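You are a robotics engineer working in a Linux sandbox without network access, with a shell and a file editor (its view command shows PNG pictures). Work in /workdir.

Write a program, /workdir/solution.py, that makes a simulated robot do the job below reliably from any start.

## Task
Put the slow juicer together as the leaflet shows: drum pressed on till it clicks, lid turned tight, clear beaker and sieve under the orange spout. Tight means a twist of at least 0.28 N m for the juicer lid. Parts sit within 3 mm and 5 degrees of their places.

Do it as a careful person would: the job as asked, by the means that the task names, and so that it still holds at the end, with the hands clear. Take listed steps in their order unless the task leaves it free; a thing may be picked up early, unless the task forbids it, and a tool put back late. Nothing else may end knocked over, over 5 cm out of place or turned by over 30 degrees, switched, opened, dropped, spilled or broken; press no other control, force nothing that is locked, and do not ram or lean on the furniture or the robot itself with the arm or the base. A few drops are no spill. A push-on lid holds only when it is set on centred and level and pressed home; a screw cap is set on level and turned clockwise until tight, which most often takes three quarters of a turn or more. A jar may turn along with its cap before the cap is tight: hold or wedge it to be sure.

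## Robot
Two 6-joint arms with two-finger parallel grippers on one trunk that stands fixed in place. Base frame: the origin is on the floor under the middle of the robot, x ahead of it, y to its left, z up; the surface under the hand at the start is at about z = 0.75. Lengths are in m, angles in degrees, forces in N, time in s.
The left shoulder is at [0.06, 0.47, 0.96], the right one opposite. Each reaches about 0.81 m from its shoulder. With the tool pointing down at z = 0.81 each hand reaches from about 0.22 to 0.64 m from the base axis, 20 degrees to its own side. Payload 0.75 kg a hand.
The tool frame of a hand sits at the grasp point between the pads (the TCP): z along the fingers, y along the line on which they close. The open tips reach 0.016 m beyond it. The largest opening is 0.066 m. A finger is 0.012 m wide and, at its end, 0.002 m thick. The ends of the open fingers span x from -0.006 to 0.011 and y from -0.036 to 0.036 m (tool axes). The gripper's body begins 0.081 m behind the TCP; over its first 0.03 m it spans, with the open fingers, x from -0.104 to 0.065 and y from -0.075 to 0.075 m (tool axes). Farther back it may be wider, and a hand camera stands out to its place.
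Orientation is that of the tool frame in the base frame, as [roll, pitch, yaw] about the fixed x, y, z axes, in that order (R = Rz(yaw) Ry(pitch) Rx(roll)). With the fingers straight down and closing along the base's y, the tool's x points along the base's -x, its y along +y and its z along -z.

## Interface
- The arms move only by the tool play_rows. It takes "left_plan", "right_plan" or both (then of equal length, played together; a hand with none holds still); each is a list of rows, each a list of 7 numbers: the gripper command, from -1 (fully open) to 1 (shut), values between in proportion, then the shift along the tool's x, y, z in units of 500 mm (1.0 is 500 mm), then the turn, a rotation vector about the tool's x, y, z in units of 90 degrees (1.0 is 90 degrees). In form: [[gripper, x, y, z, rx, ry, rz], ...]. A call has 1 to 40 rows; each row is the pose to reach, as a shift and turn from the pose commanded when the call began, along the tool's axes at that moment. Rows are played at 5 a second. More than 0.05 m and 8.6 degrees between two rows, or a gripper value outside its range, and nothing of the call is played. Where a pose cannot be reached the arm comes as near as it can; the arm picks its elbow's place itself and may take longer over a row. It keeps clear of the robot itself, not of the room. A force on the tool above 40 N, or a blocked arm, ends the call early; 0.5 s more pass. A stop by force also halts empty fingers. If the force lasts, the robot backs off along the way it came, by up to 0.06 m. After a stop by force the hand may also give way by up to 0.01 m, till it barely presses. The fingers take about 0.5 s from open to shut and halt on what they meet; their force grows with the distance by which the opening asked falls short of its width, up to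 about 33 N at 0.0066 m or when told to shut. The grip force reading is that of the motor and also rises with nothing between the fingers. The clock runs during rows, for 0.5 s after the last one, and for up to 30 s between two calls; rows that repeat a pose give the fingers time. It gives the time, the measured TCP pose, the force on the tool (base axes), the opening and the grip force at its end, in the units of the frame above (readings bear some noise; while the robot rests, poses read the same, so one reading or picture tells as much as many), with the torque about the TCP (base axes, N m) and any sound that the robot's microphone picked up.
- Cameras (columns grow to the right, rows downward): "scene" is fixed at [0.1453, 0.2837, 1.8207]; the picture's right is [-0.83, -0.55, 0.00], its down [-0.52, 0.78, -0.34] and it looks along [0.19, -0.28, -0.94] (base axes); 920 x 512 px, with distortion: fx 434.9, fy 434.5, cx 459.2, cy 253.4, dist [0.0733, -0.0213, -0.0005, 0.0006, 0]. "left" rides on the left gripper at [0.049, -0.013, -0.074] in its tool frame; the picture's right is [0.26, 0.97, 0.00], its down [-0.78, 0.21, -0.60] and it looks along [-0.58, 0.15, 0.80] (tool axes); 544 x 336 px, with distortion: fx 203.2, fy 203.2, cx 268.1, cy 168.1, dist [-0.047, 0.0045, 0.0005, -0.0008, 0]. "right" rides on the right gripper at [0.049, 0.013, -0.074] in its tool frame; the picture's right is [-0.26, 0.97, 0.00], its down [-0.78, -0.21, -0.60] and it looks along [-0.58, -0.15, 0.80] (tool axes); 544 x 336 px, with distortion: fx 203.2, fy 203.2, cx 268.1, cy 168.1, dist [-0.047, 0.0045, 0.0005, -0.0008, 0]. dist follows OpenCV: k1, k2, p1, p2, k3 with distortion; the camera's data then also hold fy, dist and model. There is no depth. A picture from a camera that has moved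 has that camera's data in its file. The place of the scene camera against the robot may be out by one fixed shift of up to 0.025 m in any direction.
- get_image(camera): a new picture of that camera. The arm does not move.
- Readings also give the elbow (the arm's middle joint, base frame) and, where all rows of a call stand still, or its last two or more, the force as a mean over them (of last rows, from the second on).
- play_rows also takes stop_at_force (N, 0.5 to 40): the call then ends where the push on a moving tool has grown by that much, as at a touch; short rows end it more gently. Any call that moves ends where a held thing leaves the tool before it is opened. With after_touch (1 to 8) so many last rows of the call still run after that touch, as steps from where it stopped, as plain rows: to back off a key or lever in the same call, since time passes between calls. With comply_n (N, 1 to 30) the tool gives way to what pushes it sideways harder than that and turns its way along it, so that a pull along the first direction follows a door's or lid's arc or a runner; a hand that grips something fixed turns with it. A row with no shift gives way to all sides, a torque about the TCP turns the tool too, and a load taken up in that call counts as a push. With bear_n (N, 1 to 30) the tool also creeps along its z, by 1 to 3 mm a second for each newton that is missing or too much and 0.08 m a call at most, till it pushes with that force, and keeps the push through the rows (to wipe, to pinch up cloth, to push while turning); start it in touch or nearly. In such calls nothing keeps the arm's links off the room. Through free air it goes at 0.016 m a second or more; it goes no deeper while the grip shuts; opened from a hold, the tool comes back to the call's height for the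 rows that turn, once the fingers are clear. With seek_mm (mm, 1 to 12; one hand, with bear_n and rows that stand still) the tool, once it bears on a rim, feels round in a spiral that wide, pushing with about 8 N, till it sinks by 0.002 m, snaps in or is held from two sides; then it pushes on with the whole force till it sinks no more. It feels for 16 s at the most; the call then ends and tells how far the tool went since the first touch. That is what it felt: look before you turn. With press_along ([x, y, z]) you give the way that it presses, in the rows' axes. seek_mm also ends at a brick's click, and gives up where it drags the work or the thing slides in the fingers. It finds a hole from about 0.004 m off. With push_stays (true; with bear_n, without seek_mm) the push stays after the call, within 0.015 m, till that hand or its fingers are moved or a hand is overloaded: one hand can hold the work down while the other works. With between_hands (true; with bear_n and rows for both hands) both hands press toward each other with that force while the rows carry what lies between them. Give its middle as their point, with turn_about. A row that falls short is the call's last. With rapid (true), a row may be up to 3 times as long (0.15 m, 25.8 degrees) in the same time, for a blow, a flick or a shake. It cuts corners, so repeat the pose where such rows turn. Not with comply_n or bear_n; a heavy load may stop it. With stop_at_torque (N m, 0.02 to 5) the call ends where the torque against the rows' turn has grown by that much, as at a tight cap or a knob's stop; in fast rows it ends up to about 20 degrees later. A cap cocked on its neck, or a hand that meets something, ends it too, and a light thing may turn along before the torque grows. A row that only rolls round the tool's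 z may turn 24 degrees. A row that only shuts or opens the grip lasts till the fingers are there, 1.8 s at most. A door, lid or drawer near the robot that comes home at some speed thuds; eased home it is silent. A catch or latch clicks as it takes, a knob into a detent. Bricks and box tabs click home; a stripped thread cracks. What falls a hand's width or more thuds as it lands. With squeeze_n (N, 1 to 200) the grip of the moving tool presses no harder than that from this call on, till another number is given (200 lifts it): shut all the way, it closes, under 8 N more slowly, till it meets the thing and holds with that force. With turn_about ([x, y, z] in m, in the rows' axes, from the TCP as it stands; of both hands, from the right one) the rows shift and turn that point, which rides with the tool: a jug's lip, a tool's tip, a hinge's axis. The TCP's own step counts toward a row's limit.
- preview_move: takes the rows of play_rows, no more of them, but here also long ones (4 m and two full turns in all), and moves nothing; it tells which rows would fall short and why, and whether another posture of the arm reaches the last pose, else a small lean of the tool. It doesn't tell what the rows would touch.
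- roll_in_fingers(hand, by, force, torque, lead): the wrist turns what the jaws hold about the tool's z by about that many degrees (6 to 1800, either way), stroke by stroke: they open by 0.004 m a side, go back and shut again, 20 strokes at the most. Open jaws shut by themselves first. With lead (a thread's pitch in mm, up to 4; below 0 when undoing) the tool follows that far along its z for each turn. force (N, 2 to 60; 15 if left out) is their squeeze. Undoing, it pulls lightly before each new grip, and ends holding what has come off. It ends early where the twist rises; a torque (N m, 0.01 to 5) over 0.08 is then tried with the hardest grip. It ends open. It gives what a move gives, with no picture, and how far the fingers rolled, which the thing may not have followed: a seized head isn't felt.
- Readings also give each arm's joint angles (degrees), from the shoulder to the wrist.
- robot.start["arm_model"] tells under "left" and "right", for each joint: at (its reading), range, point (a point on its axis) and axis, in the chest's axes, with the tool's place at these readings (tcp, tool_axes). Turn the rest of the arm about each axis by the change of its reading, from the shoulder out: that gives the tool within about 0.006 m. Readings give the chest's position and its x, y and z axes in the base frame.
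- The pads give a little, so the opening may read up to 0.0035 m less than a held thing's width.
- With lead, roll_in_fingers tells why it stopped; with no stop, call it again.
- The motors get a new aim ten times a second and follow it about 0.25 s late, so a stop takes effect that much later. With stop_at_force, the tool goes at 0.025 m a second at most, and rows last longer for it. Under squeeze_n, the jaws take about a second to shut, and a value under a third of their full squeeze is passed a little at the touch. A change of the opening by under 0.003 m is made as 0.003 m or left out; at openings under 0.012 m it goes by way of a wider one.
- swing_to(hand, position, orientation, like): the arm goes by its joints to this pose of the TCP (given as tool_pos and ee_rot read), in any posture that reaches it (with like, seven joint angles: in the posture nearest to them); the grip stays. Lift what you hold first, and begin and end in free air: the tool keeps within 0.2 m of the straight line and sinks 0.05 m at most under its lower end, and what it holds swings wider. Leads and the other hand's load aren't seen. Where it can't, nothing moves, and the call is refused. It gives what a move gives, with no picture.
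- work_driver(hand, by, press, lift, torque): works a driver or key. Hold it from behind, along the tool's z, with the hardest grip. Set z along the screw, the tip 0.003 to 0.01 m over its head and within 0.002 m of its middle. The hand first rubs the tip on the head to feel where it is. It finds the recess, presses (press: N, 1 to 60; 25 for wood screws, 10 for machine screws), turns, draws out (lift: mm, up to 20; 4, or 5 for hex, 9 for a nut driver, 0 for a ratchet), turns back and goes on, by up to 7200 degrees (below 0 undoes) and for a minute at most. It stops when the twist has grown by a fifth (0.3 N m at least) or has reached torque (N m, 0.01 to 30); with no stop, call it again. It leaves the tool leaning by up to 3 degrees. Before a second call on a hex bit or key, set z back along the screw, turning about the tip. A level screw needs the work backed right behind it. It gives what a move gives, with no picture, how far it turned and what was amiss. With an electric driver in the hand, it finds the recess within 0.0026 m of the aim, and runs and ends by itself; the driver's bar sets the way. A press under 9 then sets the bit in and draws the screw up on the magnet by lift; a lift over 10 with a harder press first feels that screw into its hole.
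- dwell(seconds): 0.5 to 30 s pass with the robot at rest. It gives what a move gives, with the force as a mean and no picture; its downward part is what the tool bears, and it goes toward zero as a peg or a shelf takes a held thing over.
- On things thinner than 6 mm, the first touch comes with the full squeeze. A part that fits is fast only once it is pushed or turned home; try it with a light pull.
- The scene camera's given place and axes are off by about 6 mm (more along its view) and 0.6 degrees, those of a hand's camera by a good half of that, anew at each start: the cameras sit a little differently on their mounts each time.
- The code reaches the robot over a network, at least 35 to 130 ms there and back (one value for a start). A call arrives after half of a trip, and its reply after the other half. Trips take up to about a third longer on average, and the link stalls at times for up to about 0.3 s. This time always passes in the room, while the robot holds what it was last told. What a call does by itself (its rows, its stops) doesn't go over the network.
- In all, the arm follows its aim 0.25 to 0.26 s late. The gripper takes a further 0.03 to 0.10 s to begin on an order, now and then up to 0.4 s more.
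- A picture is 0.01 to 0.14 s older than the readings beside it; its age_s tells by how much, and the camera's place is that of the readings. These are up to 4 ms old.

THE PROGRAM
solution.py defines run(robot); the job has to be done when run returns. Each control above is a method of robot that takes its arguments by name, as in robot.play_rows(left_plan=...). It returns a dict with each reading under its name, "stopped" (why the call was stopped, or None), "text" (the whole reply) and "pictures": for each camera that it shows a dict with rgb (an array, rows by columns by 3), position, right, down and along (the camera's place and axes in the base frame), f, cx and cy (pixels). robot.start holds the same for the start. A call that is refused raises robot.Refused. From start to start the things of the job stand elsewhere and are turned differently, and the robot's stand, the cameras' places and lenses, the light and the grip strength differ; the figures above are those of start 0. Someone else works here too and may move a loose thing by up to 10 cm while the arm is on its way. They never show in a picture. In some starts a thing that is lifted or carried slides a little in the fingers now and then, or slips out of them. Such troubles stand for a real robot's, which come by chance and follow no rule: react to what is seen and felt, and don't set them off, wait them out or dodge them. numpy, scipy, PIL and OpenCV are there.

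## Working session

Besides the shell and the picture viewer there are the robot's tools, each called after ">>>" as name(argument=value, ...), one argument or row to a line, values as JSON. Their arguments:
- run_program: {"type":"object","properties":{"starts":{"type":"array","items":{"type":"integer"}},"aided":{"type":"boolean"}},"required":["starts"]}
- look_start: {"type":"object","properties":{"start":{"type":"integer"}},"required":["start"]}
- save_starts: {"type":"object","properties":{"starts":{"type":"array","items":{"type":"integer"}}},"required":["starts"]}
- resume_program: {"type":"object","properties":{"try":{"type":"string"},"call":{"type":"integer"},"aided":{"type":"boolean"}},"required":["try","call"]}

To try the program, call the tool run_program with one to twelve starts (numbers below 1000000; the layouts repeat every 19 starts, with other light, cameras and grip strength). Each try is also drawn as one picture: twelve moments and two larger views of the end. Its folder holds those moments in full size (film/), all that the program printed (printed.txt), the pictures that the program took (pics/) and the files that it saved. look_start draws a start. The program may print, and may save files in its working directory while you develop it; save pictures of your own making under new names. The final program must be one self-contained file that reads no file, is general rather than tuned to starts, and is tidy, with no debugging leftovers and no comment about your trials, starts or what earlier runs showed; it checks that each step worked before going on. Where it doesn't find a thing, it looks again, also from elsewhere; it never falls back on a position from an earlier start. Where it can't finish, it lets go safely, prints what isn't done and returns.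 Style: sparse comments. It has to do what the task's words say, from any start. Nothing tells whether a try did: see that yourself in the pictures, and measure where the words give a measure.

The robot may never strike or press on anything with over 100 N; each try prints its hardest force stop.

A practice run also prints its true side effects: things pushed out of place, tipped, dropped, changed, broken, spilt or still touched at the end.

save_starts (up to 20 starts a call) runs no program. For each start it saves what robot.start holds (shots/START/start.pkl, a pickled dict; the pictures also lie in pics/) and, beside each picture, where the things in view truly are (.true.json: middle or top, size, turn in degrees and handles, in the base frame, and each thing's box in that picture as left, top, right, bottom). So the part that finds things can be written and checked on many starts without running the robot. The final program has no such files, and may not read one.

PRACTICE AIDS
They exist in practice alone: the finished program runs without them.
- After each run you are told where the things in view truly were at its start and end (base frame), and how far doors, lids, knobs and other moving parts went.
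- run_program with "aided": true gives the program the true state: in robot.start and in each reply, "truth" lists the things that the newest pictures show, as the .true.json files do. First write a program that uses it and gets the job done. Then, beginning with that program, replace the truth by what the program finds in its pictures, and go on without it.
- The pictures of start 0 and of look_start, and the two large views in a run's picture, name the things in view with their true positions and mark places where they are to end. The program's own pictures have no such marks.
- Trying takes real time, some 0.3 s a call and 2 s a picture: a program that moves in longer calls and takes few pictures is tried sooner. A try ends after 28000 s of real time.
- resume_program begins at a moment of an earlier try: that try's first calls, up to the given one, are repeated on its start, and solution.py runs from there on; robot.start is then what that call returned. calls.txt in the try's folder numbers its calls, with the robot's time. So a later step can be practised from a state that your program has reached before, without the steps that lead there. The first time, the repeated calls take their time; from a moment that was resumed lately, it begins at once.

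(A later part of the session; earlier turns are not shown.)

View /workdir/view/m.png

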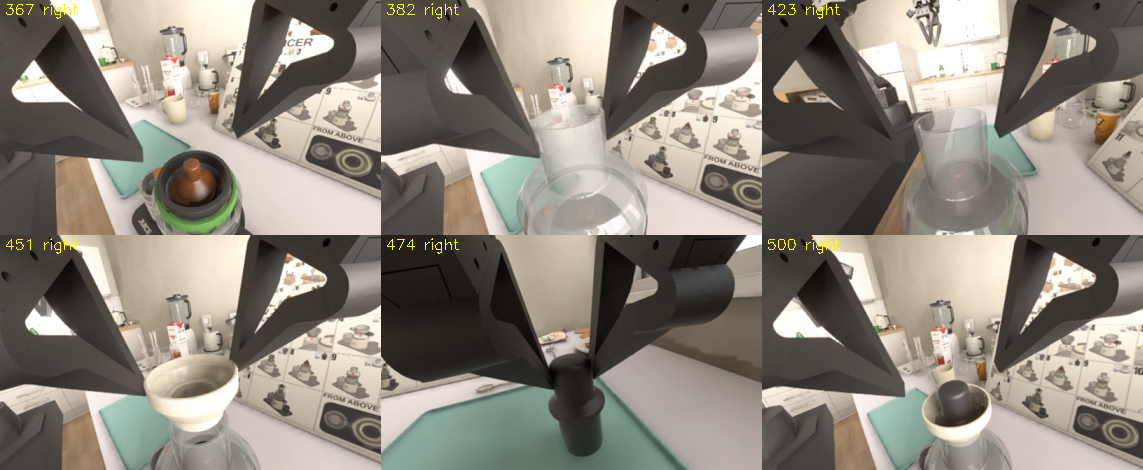

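>>> run_program(
  starts=[168,169,170,171,172,173,174,175,176,177,178,179],
)

```text
start 168: the program ran to its end; ended at 944 s after 483 calls; force stops 0; side effects: none; picture: runs/075_start168/film.png
truly, at the start (base frame, m): slow juicer base middle [0.464, -0.046, 0.813], turned -93.0 degrees; green wiper cage middle [0.382, 0.158, 0.781], turned -92.0 degrees; clear juice beaker middle [0.276, 0.367, 0.786], turned -92.0 degrees; froth sieve middle [0.273, 0.273, 0.769], turned -92.0 degrees; orange seal middle [0.27, 0.191, 0.759], turned -92.0 degrees; cone strainer middle [0.389, -0.407, 0.786], turned -89.0 degrees; black pulp beaker middle [0.391, -0.501, 0.786], turned -89.0 degrees; brown auger middle [0.268, -0.294, 0.788], turned -89.0 degrees; cream feed cone middle [0.276, -0.385, 0.771], turned -89.0 degrees; black pusher middle [0.278, -0.479, 0.79], turned -89.0 degrees; juicing drum middle [0.386, 0.315, 0.779], turned -92.0 degrees; juicer lid middle [0.38, -0.297, 0.796], turned -89.0 degrees; right juicer tray middle [0.332, -0.392, 0.756], turned -89.0 degrees; bar spoon middle [0.475, -0.41, 0.754], turned 88.0 degrees; left juicer tray middle [0.331, 0.261, 0.756], turned -92.0 degrees; juicer leaflet middle [0.655, -0.045, 0.883], turned -90.0 degrees
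truly, at the end (base frame, m): slow juicer base middle [0.29, -0.061, 0.813], turned -97.0 degrees; green wiper cage middle [0.288, -0.062, 0.883], turned -115.0 degrees; clear juice beaker middle [0.3, 0.032, 0.794], turned -102.0 degrees; froth sieve middle [0.3, 0.032, 0.819], turned -141.0 degrees; orange seal middle [0.29, -0.061, 0.86], turned -109.0 degrees; cone strainer middle [0.29, -0.061, 0.888], turned -28.0 degrees; black pulp beaker middle [0.278, -0.154, 0.794], turned -58.0 degrees; brown auger middle [0.289, -0.061, 0.9], turned -16.0 degrees; cream feed cone middle [0.289, -0.061, 0.979], turned -23.0 degrees; black pusher middle [0.289, -0.061, 0.975], turned -79.0 degrees; juicing drum middle [0.29, -0.06, 0.875], turned -97.0 degrees; juicer lid middle [0.29, -0.061, 0.932], turned -114.0 degrees; paper straw middle [0.495, 0.58, 0.858], turned 145.0 degrees; paper straw middle [0.502, 0.586, 0.858], turned 134.0 degrees; paper straw middle [0.522, 0.531, 0.858], turned -84.0 degrees; right juicer tray middle [0.332, -0.392, 0.756], turned -89.0 degrees
truly, parts that move: window handle turns from 0 (shut) to 90 (open) degrees: 0 at the start, 0 to 0 on the way, 0 at the end
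The lid is tight: 0.94 N m after 96 degrees.
The juicer is put together.

start 169: the program ran to its end; ended at 892 s after 470 calls; force stops 0; side effects: none; picture: runs/075_start169/film.png
truly, at the start (base frame, m): slow juicer base middle [0.5, 0.055, 0.813], turned -90.0 degrees; green wiper cage middle [0.428, 0.264, 0.781], turned -92.0 degrees; clear juice beaker middle [0.325, 0.474, 0.786], turned -92.0 degrees; froth sieve middle [0.321, 0.38, 0.769], turned -92.0 degrees; orange seal middle [0.318, 0.298, 0.759], turned -92.0 degrees; cone strainer middle [0.451, -0.266, 0.786], turned -90.0 degrees; black pulp beaker middle [0.451, -0.36, 0.786], turned -90.0 degrees; brown auger middle [0.333, -0.15, 0.788], turned -90.0 degrees; cream feed cone middle [0.339, -0.242, 0.771], turned -90.0 degrees; black pusher middle [0.339, -0.336, 0.79], turned -90.0 degrees; juicing drum middle [0.435, 0.42, 0.779], turned -92.0 degrees; juicer lid middle [0.445, -0.156, 0.796], turned -90.0 degrees; left juicer tray middle [0.379, 0.368, 0.756], turned -92.0 degrees; right juicer tray middle [0.395, -0.25, 0.756], turned -90.0 degrees; juicer leaflet middle [0.705, 0.055, 0.883], turned -90.0 degrees; bar spoon middle [0.525, -0.31, 0.754], turned 88.0 degrees
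truly, at the end (base frame, m): slow juicer base middle [0.345, 0.056, 0.813], turned -92.0 degrees; green wiper cage middle [0.346, 0.056, 0.883], turned -124.0 degrees; clear juice beaker middle [0.349, 0.15, 0.794], turned -123.0 degrees; froth sieve middle [0.349, 0.149, 0.819], turned -173.0 degrees; orange seal middle [0.345, 0.056, 0.86], turned -123.0 degrees; cone strainer middle [0.345, 0.055, 0.888], turned -50.0 degrees; black pulp beaker middle [0.342, -0.037, 0.794], turned -30.0 degrees; brown auger middle [0.345, 0.056, 0.9], turned -78.0 degrees; cream feed cone middle [0.345, 0.057, 0.979], turned -50.0 degrees; black pusher middle [0.345, 0.056, 0.975], turned -91.0 degrees; juicing drum middle [0.345, 0.057, 0.875], turned -92.0 degrees; juicer lid middle [0.345, 0.056, 0.932], turned -130.0 degrees; left juicer tray middle [0.379, 0.368, 0.756], turned -92.0 degrees; paper straw middle [0.573, 0.631, 0.858], turned -84.0 degrees; paper straw middle [0.545, 0.68, 0.858], turned 145.0 degrees; paper straw middle [0.552, 0.686, 0.858], turned 134.0 degrees
The lid is tight: 0.86 N m after 96 degrees.
The juicer is put together.

start 170: the program ran to its end; ended at 883 s after 468 calls; force stops 0; side effects: none; picture: runs/075_start170/film.png
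truly, at the start (base frame, m): slow juicer base middle [0.5, 0.055, 0.813], turned -90.0 degrees; green wiper cage middle [0.427, 0.282, 0.781], turned -91.0 degrees; clear juice beaker middle [0.319, 0.49, 0.786], turned -91.0 degrees; froth sieve middle [0.317, 0.396, 0.769], turned -91.0 degrees; orange seal middle [0.316, 0.314, 0.759], turned -91.0 degrees; cone strainer middle [0.442, -0.282, 0.786], turned -91.0 degrees; black pulp beaker middle [0.441, -0.376, 0.786], turned -91.0 degrees; brown auger middle [0.326, -0.165, 0.788], turned -91.0 degrees; cream feed cone middle [0.331, -0.257, 0.771], turned -91.0 degrees; black pusher middle [0.329, -0.351, 0.79], turned -91.0 degrees; juicing drum middle [0.43, 0.439, 0.779], turned -91.0 degrees; juicer lid middle [0.438, -0.172, 0.796], turned -91.0 degrees; right juicer tray middle [0.386, -0.266, 0.756], turned -91.0 degrees; bar spoon middle [0.525, -0.31, 0.754], turned 88.0 degrees; blue ice cream ball middle [0.613, -0.22, 0.779], turned -10.0 degrees; green ice cream ball middle [0.631, -0.188, 0.779], turned -50.0 degrees
truly, at the end (base frame, m): slow juicer base middle [0.341, 0.059, 0.813], turned -88.0 degrees; green wiper cage middle [0.342, 0.058, 0.883], turned -110.0 degrees; clear juice beaker middle [0.338, 0.153, 0.794], turned -121.0 degrees; froth sieve middle [0.338, 0.153, 0.819], turned -82.0 degrees; orange seal middle [0.341, 0.059, 0.86], turned -113.0 degrees; cone strainer middle [0.341, 0.059, 0.888], turned -44.0 degrees; black pulp beaker middle [0.344, -0.036, 0.794], turned -30.0 degrees; brown auger middle [0.341, 0.059, 0.9], turned -60.0 degrees; cream feed cone middle [0.341, 0.059, 0.979], turned -47.0 degrees; black pusher middle [0.341, 0.06, 0.975], turned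 -31.0 degrees; juicing drum middle [0.341, 0.06, 0.875], turned -89.0 degrees; juicer lid middle [0.341, 0.059, 0.932], turned 180.0 degrees; left juicer tray middle [0.375, 0.385, 0.756], turned -91.0 degrees; paper straw middle [0.572, 0.631, 0.858], turned -84.0 degrees; paper straw middle [0.545, 0.68, 0.858], turned 145.0 degrees; right juicer tray middle [0.386, -0.266, 0.756], turned -91.0 degrees
The lid is tight: 1.00 N m after 96 degrees.
The juicer is put together.

start 171: the program ran to its end; ended at 963 s after 516 calls; force stops 0; side effects: none; picture: runs/075_start171/film.png
truly, at the start (base frame, m): slow juicer base middle [0.55, 0.055, 0.813], turned -90.0 degrees; green wiper cage middle [0.487, 0.29, 0.781], turned -90.0 degrees; clear juice beaker middle [0.376, 0.497, 0.786], turned -90.0 degrees; froth sieve middle [0.375, 0.403, 0.769], turned -90.0 degrees; orange seal middle [0.375, 0.321, 0.759], turned -90.0 degrees; cone strainer middle [0.484, -0.308, 0.786], turned -91.0 degrees; black pulp beaker middle [0.483, -0.402, 0.786], turned -91.0 degrees; brown auger middle [0.369, -0.189, 0.788], turned -91.0 degrees; cream feed cone middle [0.373, -0.282, 0.771], turned -91.0 degrees; black pusher middle [0.371, -0.376, 0.79], turned -91.0 degrees; juicing drum middle [0.488, 0.447, 0.779], turned -90.0 degrees; juicer lid middle [0.48, -0.198, 0.796], turned -91.0 degrees; right juicer tray middle [0.429, -0.291, 0.756], turned -91.0 degrees; bar spoon middle [0.575, -0.31, 0.754], turned 88.0 degrees; left juicer tray middle [0.433, 0.392, 0.756], turned -90.0 degrees; blue ice cream ball middle [0.663, -0.22, 0.779], turned -10.0 degrees
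truly, at the end (base frame, m): slow juicer base middle [0.392, 0.048, 0.813], turned -89.0 degrees; green wiper cage middle [0.393, 0.049, 0.883], turned -126.0 degrees; clear juice beaker middle [0.391, 0.142, 0.794], turned -130.0 degrees; froth sieve middle [0.392, 0.141, 0.819], turned -91.0 degrees; orange seal middle [0.392, 0.048, 0.86], turned -109.0 degrees; cone strainer middle [0.393, 0.047, 0.888], turned -71.0 degrees; black pulp beaker middle [0.394, -0.046, 0.794], turned -42.0 degrees; brown auger middle [0.392, 0.049, 0.9], turned -92.0 degrees; cream feed cone middle [0.392, 0.048, 0.979], turned -45.0 degrees; black pusher middle [0.392, 0.049, 0.975], turned -71.0 degrees; juicing drum middle [0.392, 0.049, 0.875], turned -88.0 degrees; juicer lid middle [0.392, 0.048, 0.932], turned -131.0 degrees; left juicer tray middle [0.433, 0.392, 0.756], turned -90.0 degrees; right juicer tray middle [0.429, -0.291, 0.756], turned -91.0 degrees
truly, parts that move: window handle turns from 0 (shut) to 90 (open) degrees: 0 at the start, 0 to 0 on the way, 0 at the end
Clear beaker: it is not where it was.
The lid is tight: 0.77 N m after 96 degrees.
The juicer is put together.

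start 172: the program ran to its end; ended at 985 s after 512 calls; force stops 0; side effects: none; picture: runs/075_start172/film.png
truly, at the start (base frame, m): slow juicer base middle [0.6, 0.055, 0.813], turned -90.0 degrees; green wiper cage middle [0.549, 0.258, 0.781], turned -90.0 degrees; clear juice beaker middle [0.437, 0.464, 0.786], turned -90.0 degrees; froth sieve middle [0.437, 0.37, 0.769], turned -90.0 degrees; orange seal middle [0.437, 0.288, 0.759], turned -90.0 degrees; cone strainer middle [0.531, -0.292, 0.786], turned -91.0 degrees; black pulp beaker middle [0.531, -0.386, 0.786], turned -91.0 degrees; brown auger middle [0.414, -0.175, 0.788], turned -91.0 degrees; cream feed cone middle [0.42, -0.267, 0.771], turned -91.0 degrees; black pusher middle [0.419, -0.361, 0.79], turned -91.0 degrees; juicing drum middle [0.549, 0.415, 0.779], turned -90.0 degrees; juicer lid middle [0.526, -0.182, 0.796], turned -91.0 degrees; right juicer tray middle [0.476, -0.275, 0.756], turned -91.0 degrees; bar spoon middle [0.625, -0.31, 0.754], turned 88.0 degrees; blue ice cream ball middle [0.713, -0.22, 0.779], turned -10.0 degrees; green ice cream ball middle [0.731, -0.188, 0.779], turned -50.0 degrees
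truly, at the end (base frame, m): slow juicer base middle [0.43, 0.033, 0.813], turned -83.0 degrees; green wiper cage middle [0.43, 0.033, 0.883], turned -123.0 degrees; clear juice beaker middle [0.419, 0.126, 0.794], turned -120.0 degrees; froth sieve middle [0.419, 0.126, 0.819], turned -99.0 degrees; orange seal middle [0.43, 0.032, 0.86], turned -116.0 degrees; cone strainer middle [0.43, 0.032, 0.888], turned -40.0 degrees; black pulp beaker middle [0.441, -0.06, 0.794], turned -41.0 degrees; brown auger middle [0.429, 0.032, 0.9], turned -61.0 degrees; cream feed cone middle [0.429, 0.032, 0.979], turned -19.0 degrees; black pusher middle [0.429, 0.032, 0.975], turned -30.0 degrees; juicing drum middle [0.43, 0.034, 0.875], turned -85.0 degrees; juicer lid middle [0.43, 0.033, 0.932], turned -165.0 degrees; left juicer tray middle [0.495, 0.36, 0.756], turned -90.0 degrees
truly, parts that move: window handle turns from 0 (shut) to 90 (open) degrees: 0 at the start, 0 to 0 on the way, 0 at the end
The lid is tight: 0.57 N m after 114 degrees.
The juicer is put together.

start 173: the program ran to its end; ended at 929 s after 492 calls; force stops 0; side effects: none; picture: runs/075_start173/film.png
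truly, at the start (base frame, m): slow juicer base middle [0.55, 0.005, 0.813], turned -90.0 degrees; green wiper cage middle [0.483, 0.223, 0.781], turned -92.0 degrees; clear juice beaker middle [0.38, 0.434, 0.786], turned -92.0 degrees; froth sieve middle [0.376, 0.34, 0.769], turned -92.0 degrees; orange seal middle [0.372, 0.258, 0.759], turned -92.0 degrees; cone strainer middle [0.489, -0.337, 0.786], turned -93.0 degrees; black pulp beaker middle [0.484, -0.431, 0.786], turned -93.0 degrees; brown auger middle [0.378, -0.214, 0.788], turned -93.0 degrees; cream feed cone middle [0.379, -0.307, 0.771], turned -93.0 degrees; black pusher middle [0.373, -0.4, 0.79], turned -93.0 degrees; juicing drum middle [0.49, 0.38, 0.779], turned -92.0 degrees; juicer lid middle [0.49, -0.227, 0.796], turned -93.0 degrees; left juicer tray middle [0.433, 0.327, 0.756], turned -92.0 degrees; right juicer tray middle [0.434, -0.318, 0.756], turned -93.0 degrees
truly, at the end (base frame, m): slow juicer base middle [0.396, -0.002, 0.813], turned -91.0 degrees; green wiper cage middle [0.397, -0.002, 0.883], turned -114.0 degrees; clear juice beaker middle [0.397, 0.092, 0.794], turned -172.0 degrees; froth sieve middle [0.398, 0.091, 0.819], turned -105.0 degrees; orange seal middle [0.396, -0.002, 0.86], turned -114.0 degrees; cone strainer middle [0.397, -0.002, 0.888], turned -63.0 degrees; black pulp beaker middle [0.396, -0.095, 0.794], turned -43.0 degrees; brown auger middle [0.397, -0.002, 0.9], turned -83.0 degrees; cream feed cone middle [0.396, -0.001, 0.979], turned -41.0 degrees; black pusher middle [0.397, -0.001, 0.975], turned -23.0 degrees; juicing drum middle [0.396, -0.001, 0.875], turned -90.0 degrees; juicer lid middle [0.396, -0.002, 0.932], turned -148.0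 degrees; window handle middle [0.296, -0.749, 1.287], turned to 0.0 degrees (shut 0.0, open 90.0); left juicer tray middle [0.433, 0.327, 0.756], turned -92.0 degrees; right juicer tray middle [0.434, -0.318, 0.756], turned -93.0 degrees; paper straw middle [0.595, 0.63, 0.858], turned 145.0 degrees
truly, parts that move: window handle turns from 0 (shut) to 90 (open) degrees: 0 at the start, 0 to 0 on the way, 0 at the end
The lid is tight: 1.31 N m after 108 degrees.
The juicer is put together.

start 174: the program ran to its end; ended at 925 s after 462 calls; force stops 0; side effects: none; picture: runs/075_start174/film.png
truly, at the start (base frame, m): slow juicer base middle [0.5, 0.005, 0.813], turned -90.0 degrees; green wiper cage middle [0.449, 0.208, 0.781], turned -90.0 degrees; clear juice beaker middle [0.337, 0.414, 0.786], turned -90.0 degrees; froth sieve middle [0.337, 0.32, 0.769], turned -90.0 degrees; orange seal middle [0.337, 0.238, 0.759], turned -90.0 degrees; cone strainer middle [0.441, -0.321, 0.786], turned -88.0 degrees; black pulp beaker middle [0.445, -0.415, 0.786], turned -88.0 degrees; brown auger middle [0.319, -0.21, 0.788], turned -88.0 degrees; cream feed cone middle [0.328, -0.301, 0.771], turned -88.0 degrees; black pusher middle [0.332, -0.395, 0.79], turned -88.0 degrees; juicing drum middle [0.449, 0.365, 0.779], turned -90.0 degrees; juicer lid middle [0.431, -0.211, 0.796], turned -88.0 degrees; right juicer tray middle [0.385, -0.307, 0.756], turned -88.0 degrees; left juicer tray middle [0.395, 0.31, 0.756], turned -90.0 degrees; bar spoon middle [0.525, -0.36, 0.754], turned 88.0 degrees; blue ice cream ball middle [0.613, -0.27, 0.779], turned -10.0 degrees
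truly, at the end (base frame, m): slow juicer base middle [0.358, 0.001, 0.813], turned -86.0 degrees; green wiper cage middle [0.359, 0.001, 0.883], turned -122.0 degrees; clear juice beaker middle [0.351, 0.095, 0.794], turned -99.0 degrees; froth sieve middle [0.351, 0.095, 0.819], turned -140.0 degrees; orange seal middle [0.358, 0.001, 0.86], turned -124.0 degrees; cone strainer middle [0.359, 0.002, 0.888], turned -47.0 degrees; black pulp beaker middle [0.364, -0.093, 0.794], turned -57.0 degrees; brown auger middle [0.358, 0.001, 0.9], turned -56.0 degrees; cream feed cone middle [0.358, 0.002, 0.979], turned -36.0 degrees; black pusher middle [0.358, 0.002, 0.975], turned -8.0 degrees; juicing drum middle [0.358, 0.002, 0.875], turned -86.0 degrees; juicer lid middle [0.358, 0.001, 0.932], turned -128.0 degrees; paper straw middle [0.545, 0.63, 0.858], turned 145.0 degrees; right juicer tray middle [0.385, -0.307, 0.756], turned -88.0 degrees; paper straw middle [0.573, 0.581, 0.858], turned -84.0 degrees; left juicer tray middle [0.395, 0.31, 0.756], turned -90.0 degrees
truly, parts that move: window handle turns from 0 (shut) to 90 (open) degrees: 0 at the start, 0 to 0 on the way, 0 at the end
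The lid is tight: 0.84 N m after 107 degrees.
The juicer is put together.

start 175: the program ran to its end; ended at 939 s after 498 calls; force stops 0; side effects: none; picture: runs/075_start175/film.png
truly, at the start (base frame, m): slow juicer base middle [0.5, 0.005, 0.813], turned -90.0 degrees; green wiper cage middle [0.443, 0.236, 0.781], turned -89.0 degrees; clear juice beaker middle [0.329, 0.44, 0.786], turned -89.0 degrees; froth sieve middle [0.33, 0.346, 0.769], turned -89.0 degrees; orange seal middle [0.331, 0.264, 0.759], turned -89.0 degrees; cone strainer middle [0.451, -0.316, 0.786], turned -90.0 degrees; black pulp beaker middle [0.451, -0.41, 0.786], turned -90.0 degrees; brown auger middle [0.333, -0.2, 0.788], turned -90.0 degrees; cream feed cone middle [0.339, -0.292, 0.771], turned -90.0 degrees; black pusher middle [0.339, -0.386, 0.79], turned -90.0 degrees; juicing drum middle [0.441, 0.393, 0.779], turned -89.0 degrees; juicer lid middle [0.445, -0.206, 0.796], turned -90.0 degrees; juicer leaflet middle [0.705, 0.005, 0.883], turned -90.0 degrees; left juicer tray middle [0.388, 0.337, 0.756], turned -89.0 degrees; right juicer tray middle [0.395, -0.3, 0.756], turned -90.0 degrees
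truly, at the end (base frame, m): slow juicer base middle [0.358, 0.018, 0.813], turned -88.0 degrees; green wiper cage middle [0.359, 0.019, 0.883], turned -120.0 degrees; clear juice beaker middle [0.355, 0.112, 0.794], turned -109.0 degrees; froth sieve middle [0.355, 0.112, 0.819], turned -89.0 degrees; orange seal middle [0.358, 0.019, 0.86], turned -108.0 degrees; cone strainer middle [0.358, 0.018, 0.888], turned -49.0 degrees; black pulp beaker middle [0.361, -0.075, 0.794], turned -11.0 degrees; brown auger middle [0.358, 0.019, 0.9], turned -71.0 degrees; cream feed cone middle [0.358, 0.019, 0.979], turned -39.0 degrees; black pusher middle [0.358, 0.019, 0.975], turned -80.0 degrees; juicing drum middle [0.358, 0.019, 0.875], turned -88.0 degrees; juicer lid middle [0.358, 0.018, 0.932], turned -179.0 degrees; left juicer tray middle [0.388, 0.337, 0.756], turned -89.0 degrees; paper straw middle [0.545, 0.63, 0.858], turned 145.0 degrees; paper straw middle [0.573, 0.581, 0.858], turned -84.0 degrees; paper straw middle [0.552, 0.636, 0.858], turned 134.0 degrees
Black beaker: it is not where it was.
The lid is tight: 1.35 N m after 96 degrees.
The juicer is put together.

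start 176: the program ran to its end; ended at 1055 s after 541 calls; force stops 0; side effects: none; picture: runs/075_start176/film.png
truly, at the start (base frame, m): slow juicer base middle [0.55, 0.005, 0.813], turned -90.0 degrees; green wiper cage middle [0.499, 0.208, 0.781], turned -90.0 degrees; clear juice beaker middle [0.387, 0.414, 0.786], turned -90.0 degrees; froth sieve middle [0.387, 0.32, 0.769], turned -90.0 degrees; orange seal middle [0.387, 0.238, 0.759], turned -90.0 degrees; cone strainer middle [0.496, -0.321, 0.786], turned -90.0 degrees; black pulp beaker middle [0.496, -0.415, 0.786], turned -90.0 degrees; brown auger middle [0.378, -0.205, 0.788], turned -90.0 degrees; cream feed cone middle [0.384, -0.297, 0.771], turned -90.0 degrees; black pusher middle [0.384, -0.391, 0.79], turned -90.0 degrees; juicing drum middle [0.499, 0.365, 0.779], turned -90.0 degrees; juicer lid middle [0.49, -0.211, 0.796], turned -90.0 degrees; right juicer tray middle [0.44, -0.305, 0.756], turned -90.0 degrees; left juicer tray middle [0.445, 0.31, 0.756], turned -90.0 degrees; bar spoon middle [0.575, -0.36, 0.754], turned 88.0 degrees; juicer leaflet middle [0.755, 0.005, 0.883], turned -90.0 degrees
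truly, at the end (base frame, m): slow juicer base middle [0.401, -0.001, 0.813], turned -89.0 degrees; green wiper cage middle [0.401, -0.001, 0.883], turned -110.0 degrees; clear juice beaker middle [0.399, 0.094, 0.794], turned -120.0 degrees; froth sieve middle [0.398, 0.094, 0.819], turned -90.0 degrees; orange seal middle [0.401, -0.001, 0.86], turned -122.0 degrees; cone strainer middle [0.401, -0.001, 0.888], turned -57.0 degrees; black pulp beaker middle [0.402, -0.095, 0.794], turned -40.0 degrees; brown auger middle [0.4, 0.0, 0.9], turned -81.0 degrees; cream feed cone middle [0.401, -0.001, 0.979], turned -19.0 degrees; black pusher middle [0.401, -0.002, 0.975], turned -81.0 degrees; juicing drum middle [0.4, 0.0, 0.875], turned -89.0 degrees; juicer lid middle [0.401, -0.001, 0.932], turned 165.0 degrees; right juicer tray middle [0.44, -0.305, 0.756], turned -90.0 degrees; left juicer tray middle [0.445, 0.31, 0.756], turned -90.0 degrees; paper straw middle [0.595, 0.63, 0.858], turned 145.0 degrees; paper straw middle [0.602, 0.636, 0.858], turned 134.0 degrees
truly, parts that move: window handle turns from 0 (shut) to 90 (open) degrees: 0 at the start, 0 to 0 on the way, 0 at the end
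Base: the base is not where it was; looking again.
The lid is tight: 1.31 N m after 108 degrees.
The juicer is put together.

start 177: the program ran to its end; ended at 948 s after 498 calls; force stops 0; side effects: none; picture: runs/075_start177/film.png
truly, at the start (base frame, m): slow juicer base middle [0.6, -0.045, 0.813], turned -90.0 degrees; green wiper cage middle [0.531, 0.167, 0.781], turned -92.0 degrees; clear juice beaker middle [0.427, 0.378, 0.786], turned -92.0 degrees; froth sieve middle [0.424, 0.284, 0.769], turned -92.0 degrees; orange seal middle [0.42, 0.202, 0.759], turned -92.0 degrees; cone strainer middle [0.54, -0.367, 0.786], turned -87.0 degrees; black pulp beaker middle [0.545, -0.461, 0.786], turned -87.0 degrees; brown auger middle [0.417, -0.257, 0.788], turned -87.0 degrees; cream feed cone middle [0.427, -0.349, 0.771], turned -87.0 degrees; black pusher middle [0.432, -0.443, 0.79], turned -87.0 degrees; juicing drum middle [0.537, 0.324, 0.779], turned -92.0 degrees; juicer lid middle [0.529, -0.258, 0.796], turned -87.0 degrees; left juicer tray middle [0.481, 0.271, 0.756], turned -92.0 degrees; right juicer tray middle [0.484, -0.354, 0.756], turned -87.0 degrees
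truly, at the end (base frame, m): slow juicer base middle [0.44, -0.043, 0.813], turned -94.0 degrees; green wiper cage middle [0.441, -0.042, 0.883], turned -121.0 degrees; clear juice beaker middle [0.446, 0.05, 0.794], turned -122.0 degrees; froth sieve middle [0.446, 0.05, 0.819], turned -142.0 degrees; orange seal middle [0.44, -0.042, 0.86], turned -126.0 degrees; cone strainer middle [0.441, -0.042, 0.888], turned -51.0 degrees; black pulp beaker middle [0.434, -0.137, 0.794], turned -47.0 degrees; brown auger middle [0.441, -0.043, 0.9], turned -67.0 degrees; cream feed cone middle [0.44, -0.042, 0.979], turned -97.0 degrees; black pusher middle [0.441, -0.042, 0.975], turned -17.0 degrees; juicing drum middle [0.44, -0.042, 0.875], turned -94.0 degrees; juicer lid middle [0.44, -0.043, 0.932], turned -167.0 degrees; right juicer tray middle [0.484, -0.354, 0.756], turned -87.0 degrees
truly, parts that move: window handle turns from 0 (shut) to 90 (open) degrees: 0 at the start, 0 to 0 on the way, 0 at the end
The lid is tight: 1.03 N m after 96 degrees.
Feed cone: it is not where it was.
The juicer is put together.

start 178: the program ran to its end; ended at 860 s after 453 calls; force stops 0; side effects: none; picture: runs/075_start178/film.png
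truly, at the start (base frame, m): slow juicer base middle [0.547, -0.097, 0.813], turned -90.0 degrees; green wiper cage middle [0.479, 0.129, 0.781], turned -94.0 degrees; clear juice beaker middle [0.381, 0.342, 0.786], turned -94.0 degrees; froth sieve middle [0.374, 0.248, 0.769], turned -94.0 degrees; orange seal middle [0.369, 0.167, 0.759], turned -94.0 degrees; cone strainer middle [0.492, -0.423, 0.786], turned -91.0 degrees; black pulp beaker middle [0.49, -0.517, 0.786], turned -91.0 degrees; brown auger middle [0.376, -0.305, 0.788], turned -91.0 degrees; cream feed cone middle [0.38, -0.397, 0.771], turned -91.0 degrees; black pusher middle [0.379, -0.491, 0.79], turned -91.0 degrees; juicing drum middle [0.489, 0.286, 0.779], turned -94.0 degrees; juicer lid middle [0.488, -0.313, 0.796], turned -91.0 degrees; right juicer tray middle [0.436, -0.406, 0.756], turned -91.0 degrees; bar spoon middle [0.575, -0.46, 0.754], turned 88.0 degrees; left juicer tray middle [0.432, 0.235, 0.756], turned -94.0 degrees; blue ice cream ball middle [0.663, -0.37, 0.779], turned -10.0 degrees
truly, at the end (base frame, m): slow juicer base middle [0.39, -0.089, 0.813], turned -99.0 degrees; green wiper cage middle [0.391, -0.089, 0.883], turned -134.0 degrees; clear juice beaker middle [0.405, 0.004, 0.794], turned -114.0 degrees; froth sieve middle [0.405, 0.004, 0.819], turned -144.0 degrees; orange seal middle [0.391, -0.089, 0.86], turned -142.0 degrees; cone strainer middle [0.39, -0.089, 0.888], turned -54.0 degrees; black pulp beaker middle [0.376, -0.182, 0.794], turned -41.0 degrees; brown auger middle [0.39, -0.089, 0.9], turned -81.0 degrees; cream feed cone middle [0.39, -0.089, 0.979], turned -31.0 degrees; black pusher middle [0.391, -0.089, 0.975], turned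 -13.0 degrees; juicing drum middle [0.391, -0.088, 0.875], turned -99.0 degrees; juicer lid middle [0.39, -0.089, 0.932], turned -121.0 degrees; right juicer tray middle [0.436, -0.406, 0.756], turned -91.0 degrees; window handle middle [0.296, -0.849, 1.287], turned to 0.0 degrees (shut 0.0, open 90.0); paper straw middle [0.595, 0.53, 0.858], turned 145.0 degrees; paper straw middle [0.602, 0.536, 0.858], turned 134.0 degrees
truly, parts that move: window handle turns from 0 (shut) to 90 (open) degrees: 0 at the start, 0 to 0 on the way, 0 at the end
The lid is tight: 0.88 N m after 96 degrees.
The juicer is put together.

start 179: the program ran to its end; ended at 892 s after 475 calls; force stops 0; side effects: none; picture: runs/075_start179/film.png
truly, at the start (base frame, m): slow juicer base middle [0.45, 0.005, 0.813], turned -90.0 degrees; green wiper cage middle [0.393, 0.227, 0.781], turned -88.0 degrees; clear juice beaker middle [0.274, 0.429, 0.786], turned -88.0 degrees; froth sieve middle [0.277, 0.335, 0.769], turned -88.0 degrees; orange seal middle [0.28, 0.253, 0.759], turned -88.0 degrees; cone strainer middle [0.401, -0.316, 0.786], turned -90.0 degrees; black pulp beaker middle [0.401, -0.41, 0.786], turned -90.0 degrees; brown auger middle [0.283, -0.2, 0.788], turned -90.0 degrees; cream feed cone middle [0.289, -0.292, 0.771], turned -90.0 degrees; black pusher middle [0.289, -0.386, 0.79], turned -90.0 degrees; juicing drum middle [0.388, 0.383, 0.779], turned -88.0 degrees; juicer lid middle [0.395, -0.206, 0.796], turned -90.0 degrees; right juicer tray middle [0.345, -0.3, 0.756], turned -90.0 degrees; bar spoon middle [0.475, -0.36, 0.754], turned 88.0 degrees; blue ice cream ball middle [0.563, -0.27, 0.779], turned -10.0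 degrees; green ice cream ball middle [0.578, -0.283, 0.767], turned 150.0 degrees
truly, at the end (base frame, m): slow juicer base middle [0.348, 0.017, 0.813], turned -89.0 degrees; green wiper cage middle [0.349, 0.016, 0.883], turned -116.0 degrees; clear juice beaker middle [0.347, 0.11, 0.794], turned -88.0 degrees; froth sieve middle [0.347, 0.11, 0.819], turned -78.0 degrees; orange seal middle [0.348, 0.017, 0.86], turned -102.0 degrees; cone strainer middle [0.349, 0.016, 0.888], turned -42.0 degrees; black pulp beaker middle [0.35, -0.077, 0.794], turned -71.0 degrees; brown auger middle [0.348, 0.016, 0.9], turned -59.0 degrees; cream feed cone middle [0.348, 0.017, 0.979], turned -42.0 degrees; black pusher middle [0.348, 0.017, 0.975], turned -99.0 degrees; juicing drum middle [0.348, 0.018, 0.875], turned -89.0 degrees; juicer lid middle [0.348, 0.017, 0.932], turned -130.0 degrees; left juicer tray middle [0.336, 0.327, 0.756], turned -88.0 degrees; right juicer tray middle [0.345, -0.3, 0.756], turned -90.0 degrees; pint glass middle [0.52, 0.611, 0.825], turned -90.0 degrees; tall glass middle [0.54, 0.5, 0.825], turned -90.0 degrees
truly, parts that move: window handle turns from 0 (shut) to 90 (open) degrees: 0 at the start, 0 to 0 on the way, 0 at the end
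The lid is tight: 0.86 N m after 96 degrees.
The juicer is put together.
```

```bash
cd /workdir && cmp solution.py tools/solution_v075.py && echo same && wc -l solution.py && python3 -m py_compile solution.py && echo compiled && grep -nE "open\(|pickle|np\.load|imread|imwrite|truth|\.save\(" solution.py; grep -nE "#" solution.py | head -60
```

```text
same
1647 solution.py
compiled
1060:                self.open(arm, arm.width + 14 * MM)
1322:    def open(self, arm, opening):
1394:        self.open(arm, part.opening)
1464:        self.open(arm, part.width + (9 if part is self.seal else 14) * MM)
1544:            self.open(arm, OPEN)
16:# ---------------------------------------------------------------- poses
90:# ---------------------------------------------------------------- shapes (mm, from the middle of the foot)
253:# ---------------------------------------------------------------- pictures
324:# ---------------------------------------------------------------- what is known, and how well
467:# ---------------------------------------------------------------- arms
472:GIVE = np.array([.66, .24, .22, .8, 1.2, 2.3])  # degrees for each N m
731:# ---------------------------------------------------------------- keeping clear
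763:# ---------------------------------------------------------------- finding things anywhere
765:# Mean and spread of the logarithms of brightness, of red against green and of blue against both; the table is 0.
848:# ---------------------------------------------------------------- the juicer (sizes in mm)
968:# ---------------------------------------------------------------- the job
971:    # Doubts about a part: it is where it was; it has shifted; it has tipped.
985:    # ---- moving
1070:    # ---- seeing
1208:    # ---- the base
1278:    # ---- holding
1398:    # ---- fitting
1572:    # ---- the whole
```

```bash
cd /workdir; for d in $(find . -maxdepth 2 -type d -name '075_start*' | sort); do echo "== $d"; tail -n 6 $d/printed.txt | cut -c1-220; done
```

```text
== ./runs/075_start168
The lid is tight: 0.94 N m after 96 degrees.
The juicer is put together.
== ./runs/075_start169
The lid is tight: 0.86 N m after 96 degrees.
The juicer is put together.
== ./runs/075_start170
The lid is tight: 1.00 N m after 96 degrees.
The juicer is put together.
== ./runs/075_start171
Clear beaker: it is not where it was.
The lid is tight: 0.77 N m after 96 degrees.
The juicer is put together.
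== ./runs/075_start172
The lid is tight: 0.57 N m after 114 degrees.
The juicer is put together.
== ./runs/075_start173
The lid is tight: 1.31 N m after 108 degrees.
The juicer is put together.
== ./runs/075_start174
The lid is tight: 0.84 N m after 107 degrees.
The juicer is put together.
== ./runs/075_start175
Black beaker: it is not where it was.
The lid is tight: 1.35 N m after 96 degrees.
The juicer is put together.
== ./runs/075_start176
Base: the base is not where it was; looking again.
The lid is tight: 1.31 N m after 108 degrees.
The juicer is put together.
== ./runs/075_start177
The lid is tight: 1.03 N m after 96 degrees.
Feed cone: it is not where it was.
The juicer is put together.
== ./runs/075_start178
The lid is tight: 0.88 N m after 96 degrees.
The juicer is put together.
== ./runs/075_start179
The lid is tight: 0.86 N m after 96 degrees.
The juicer is put together.
```

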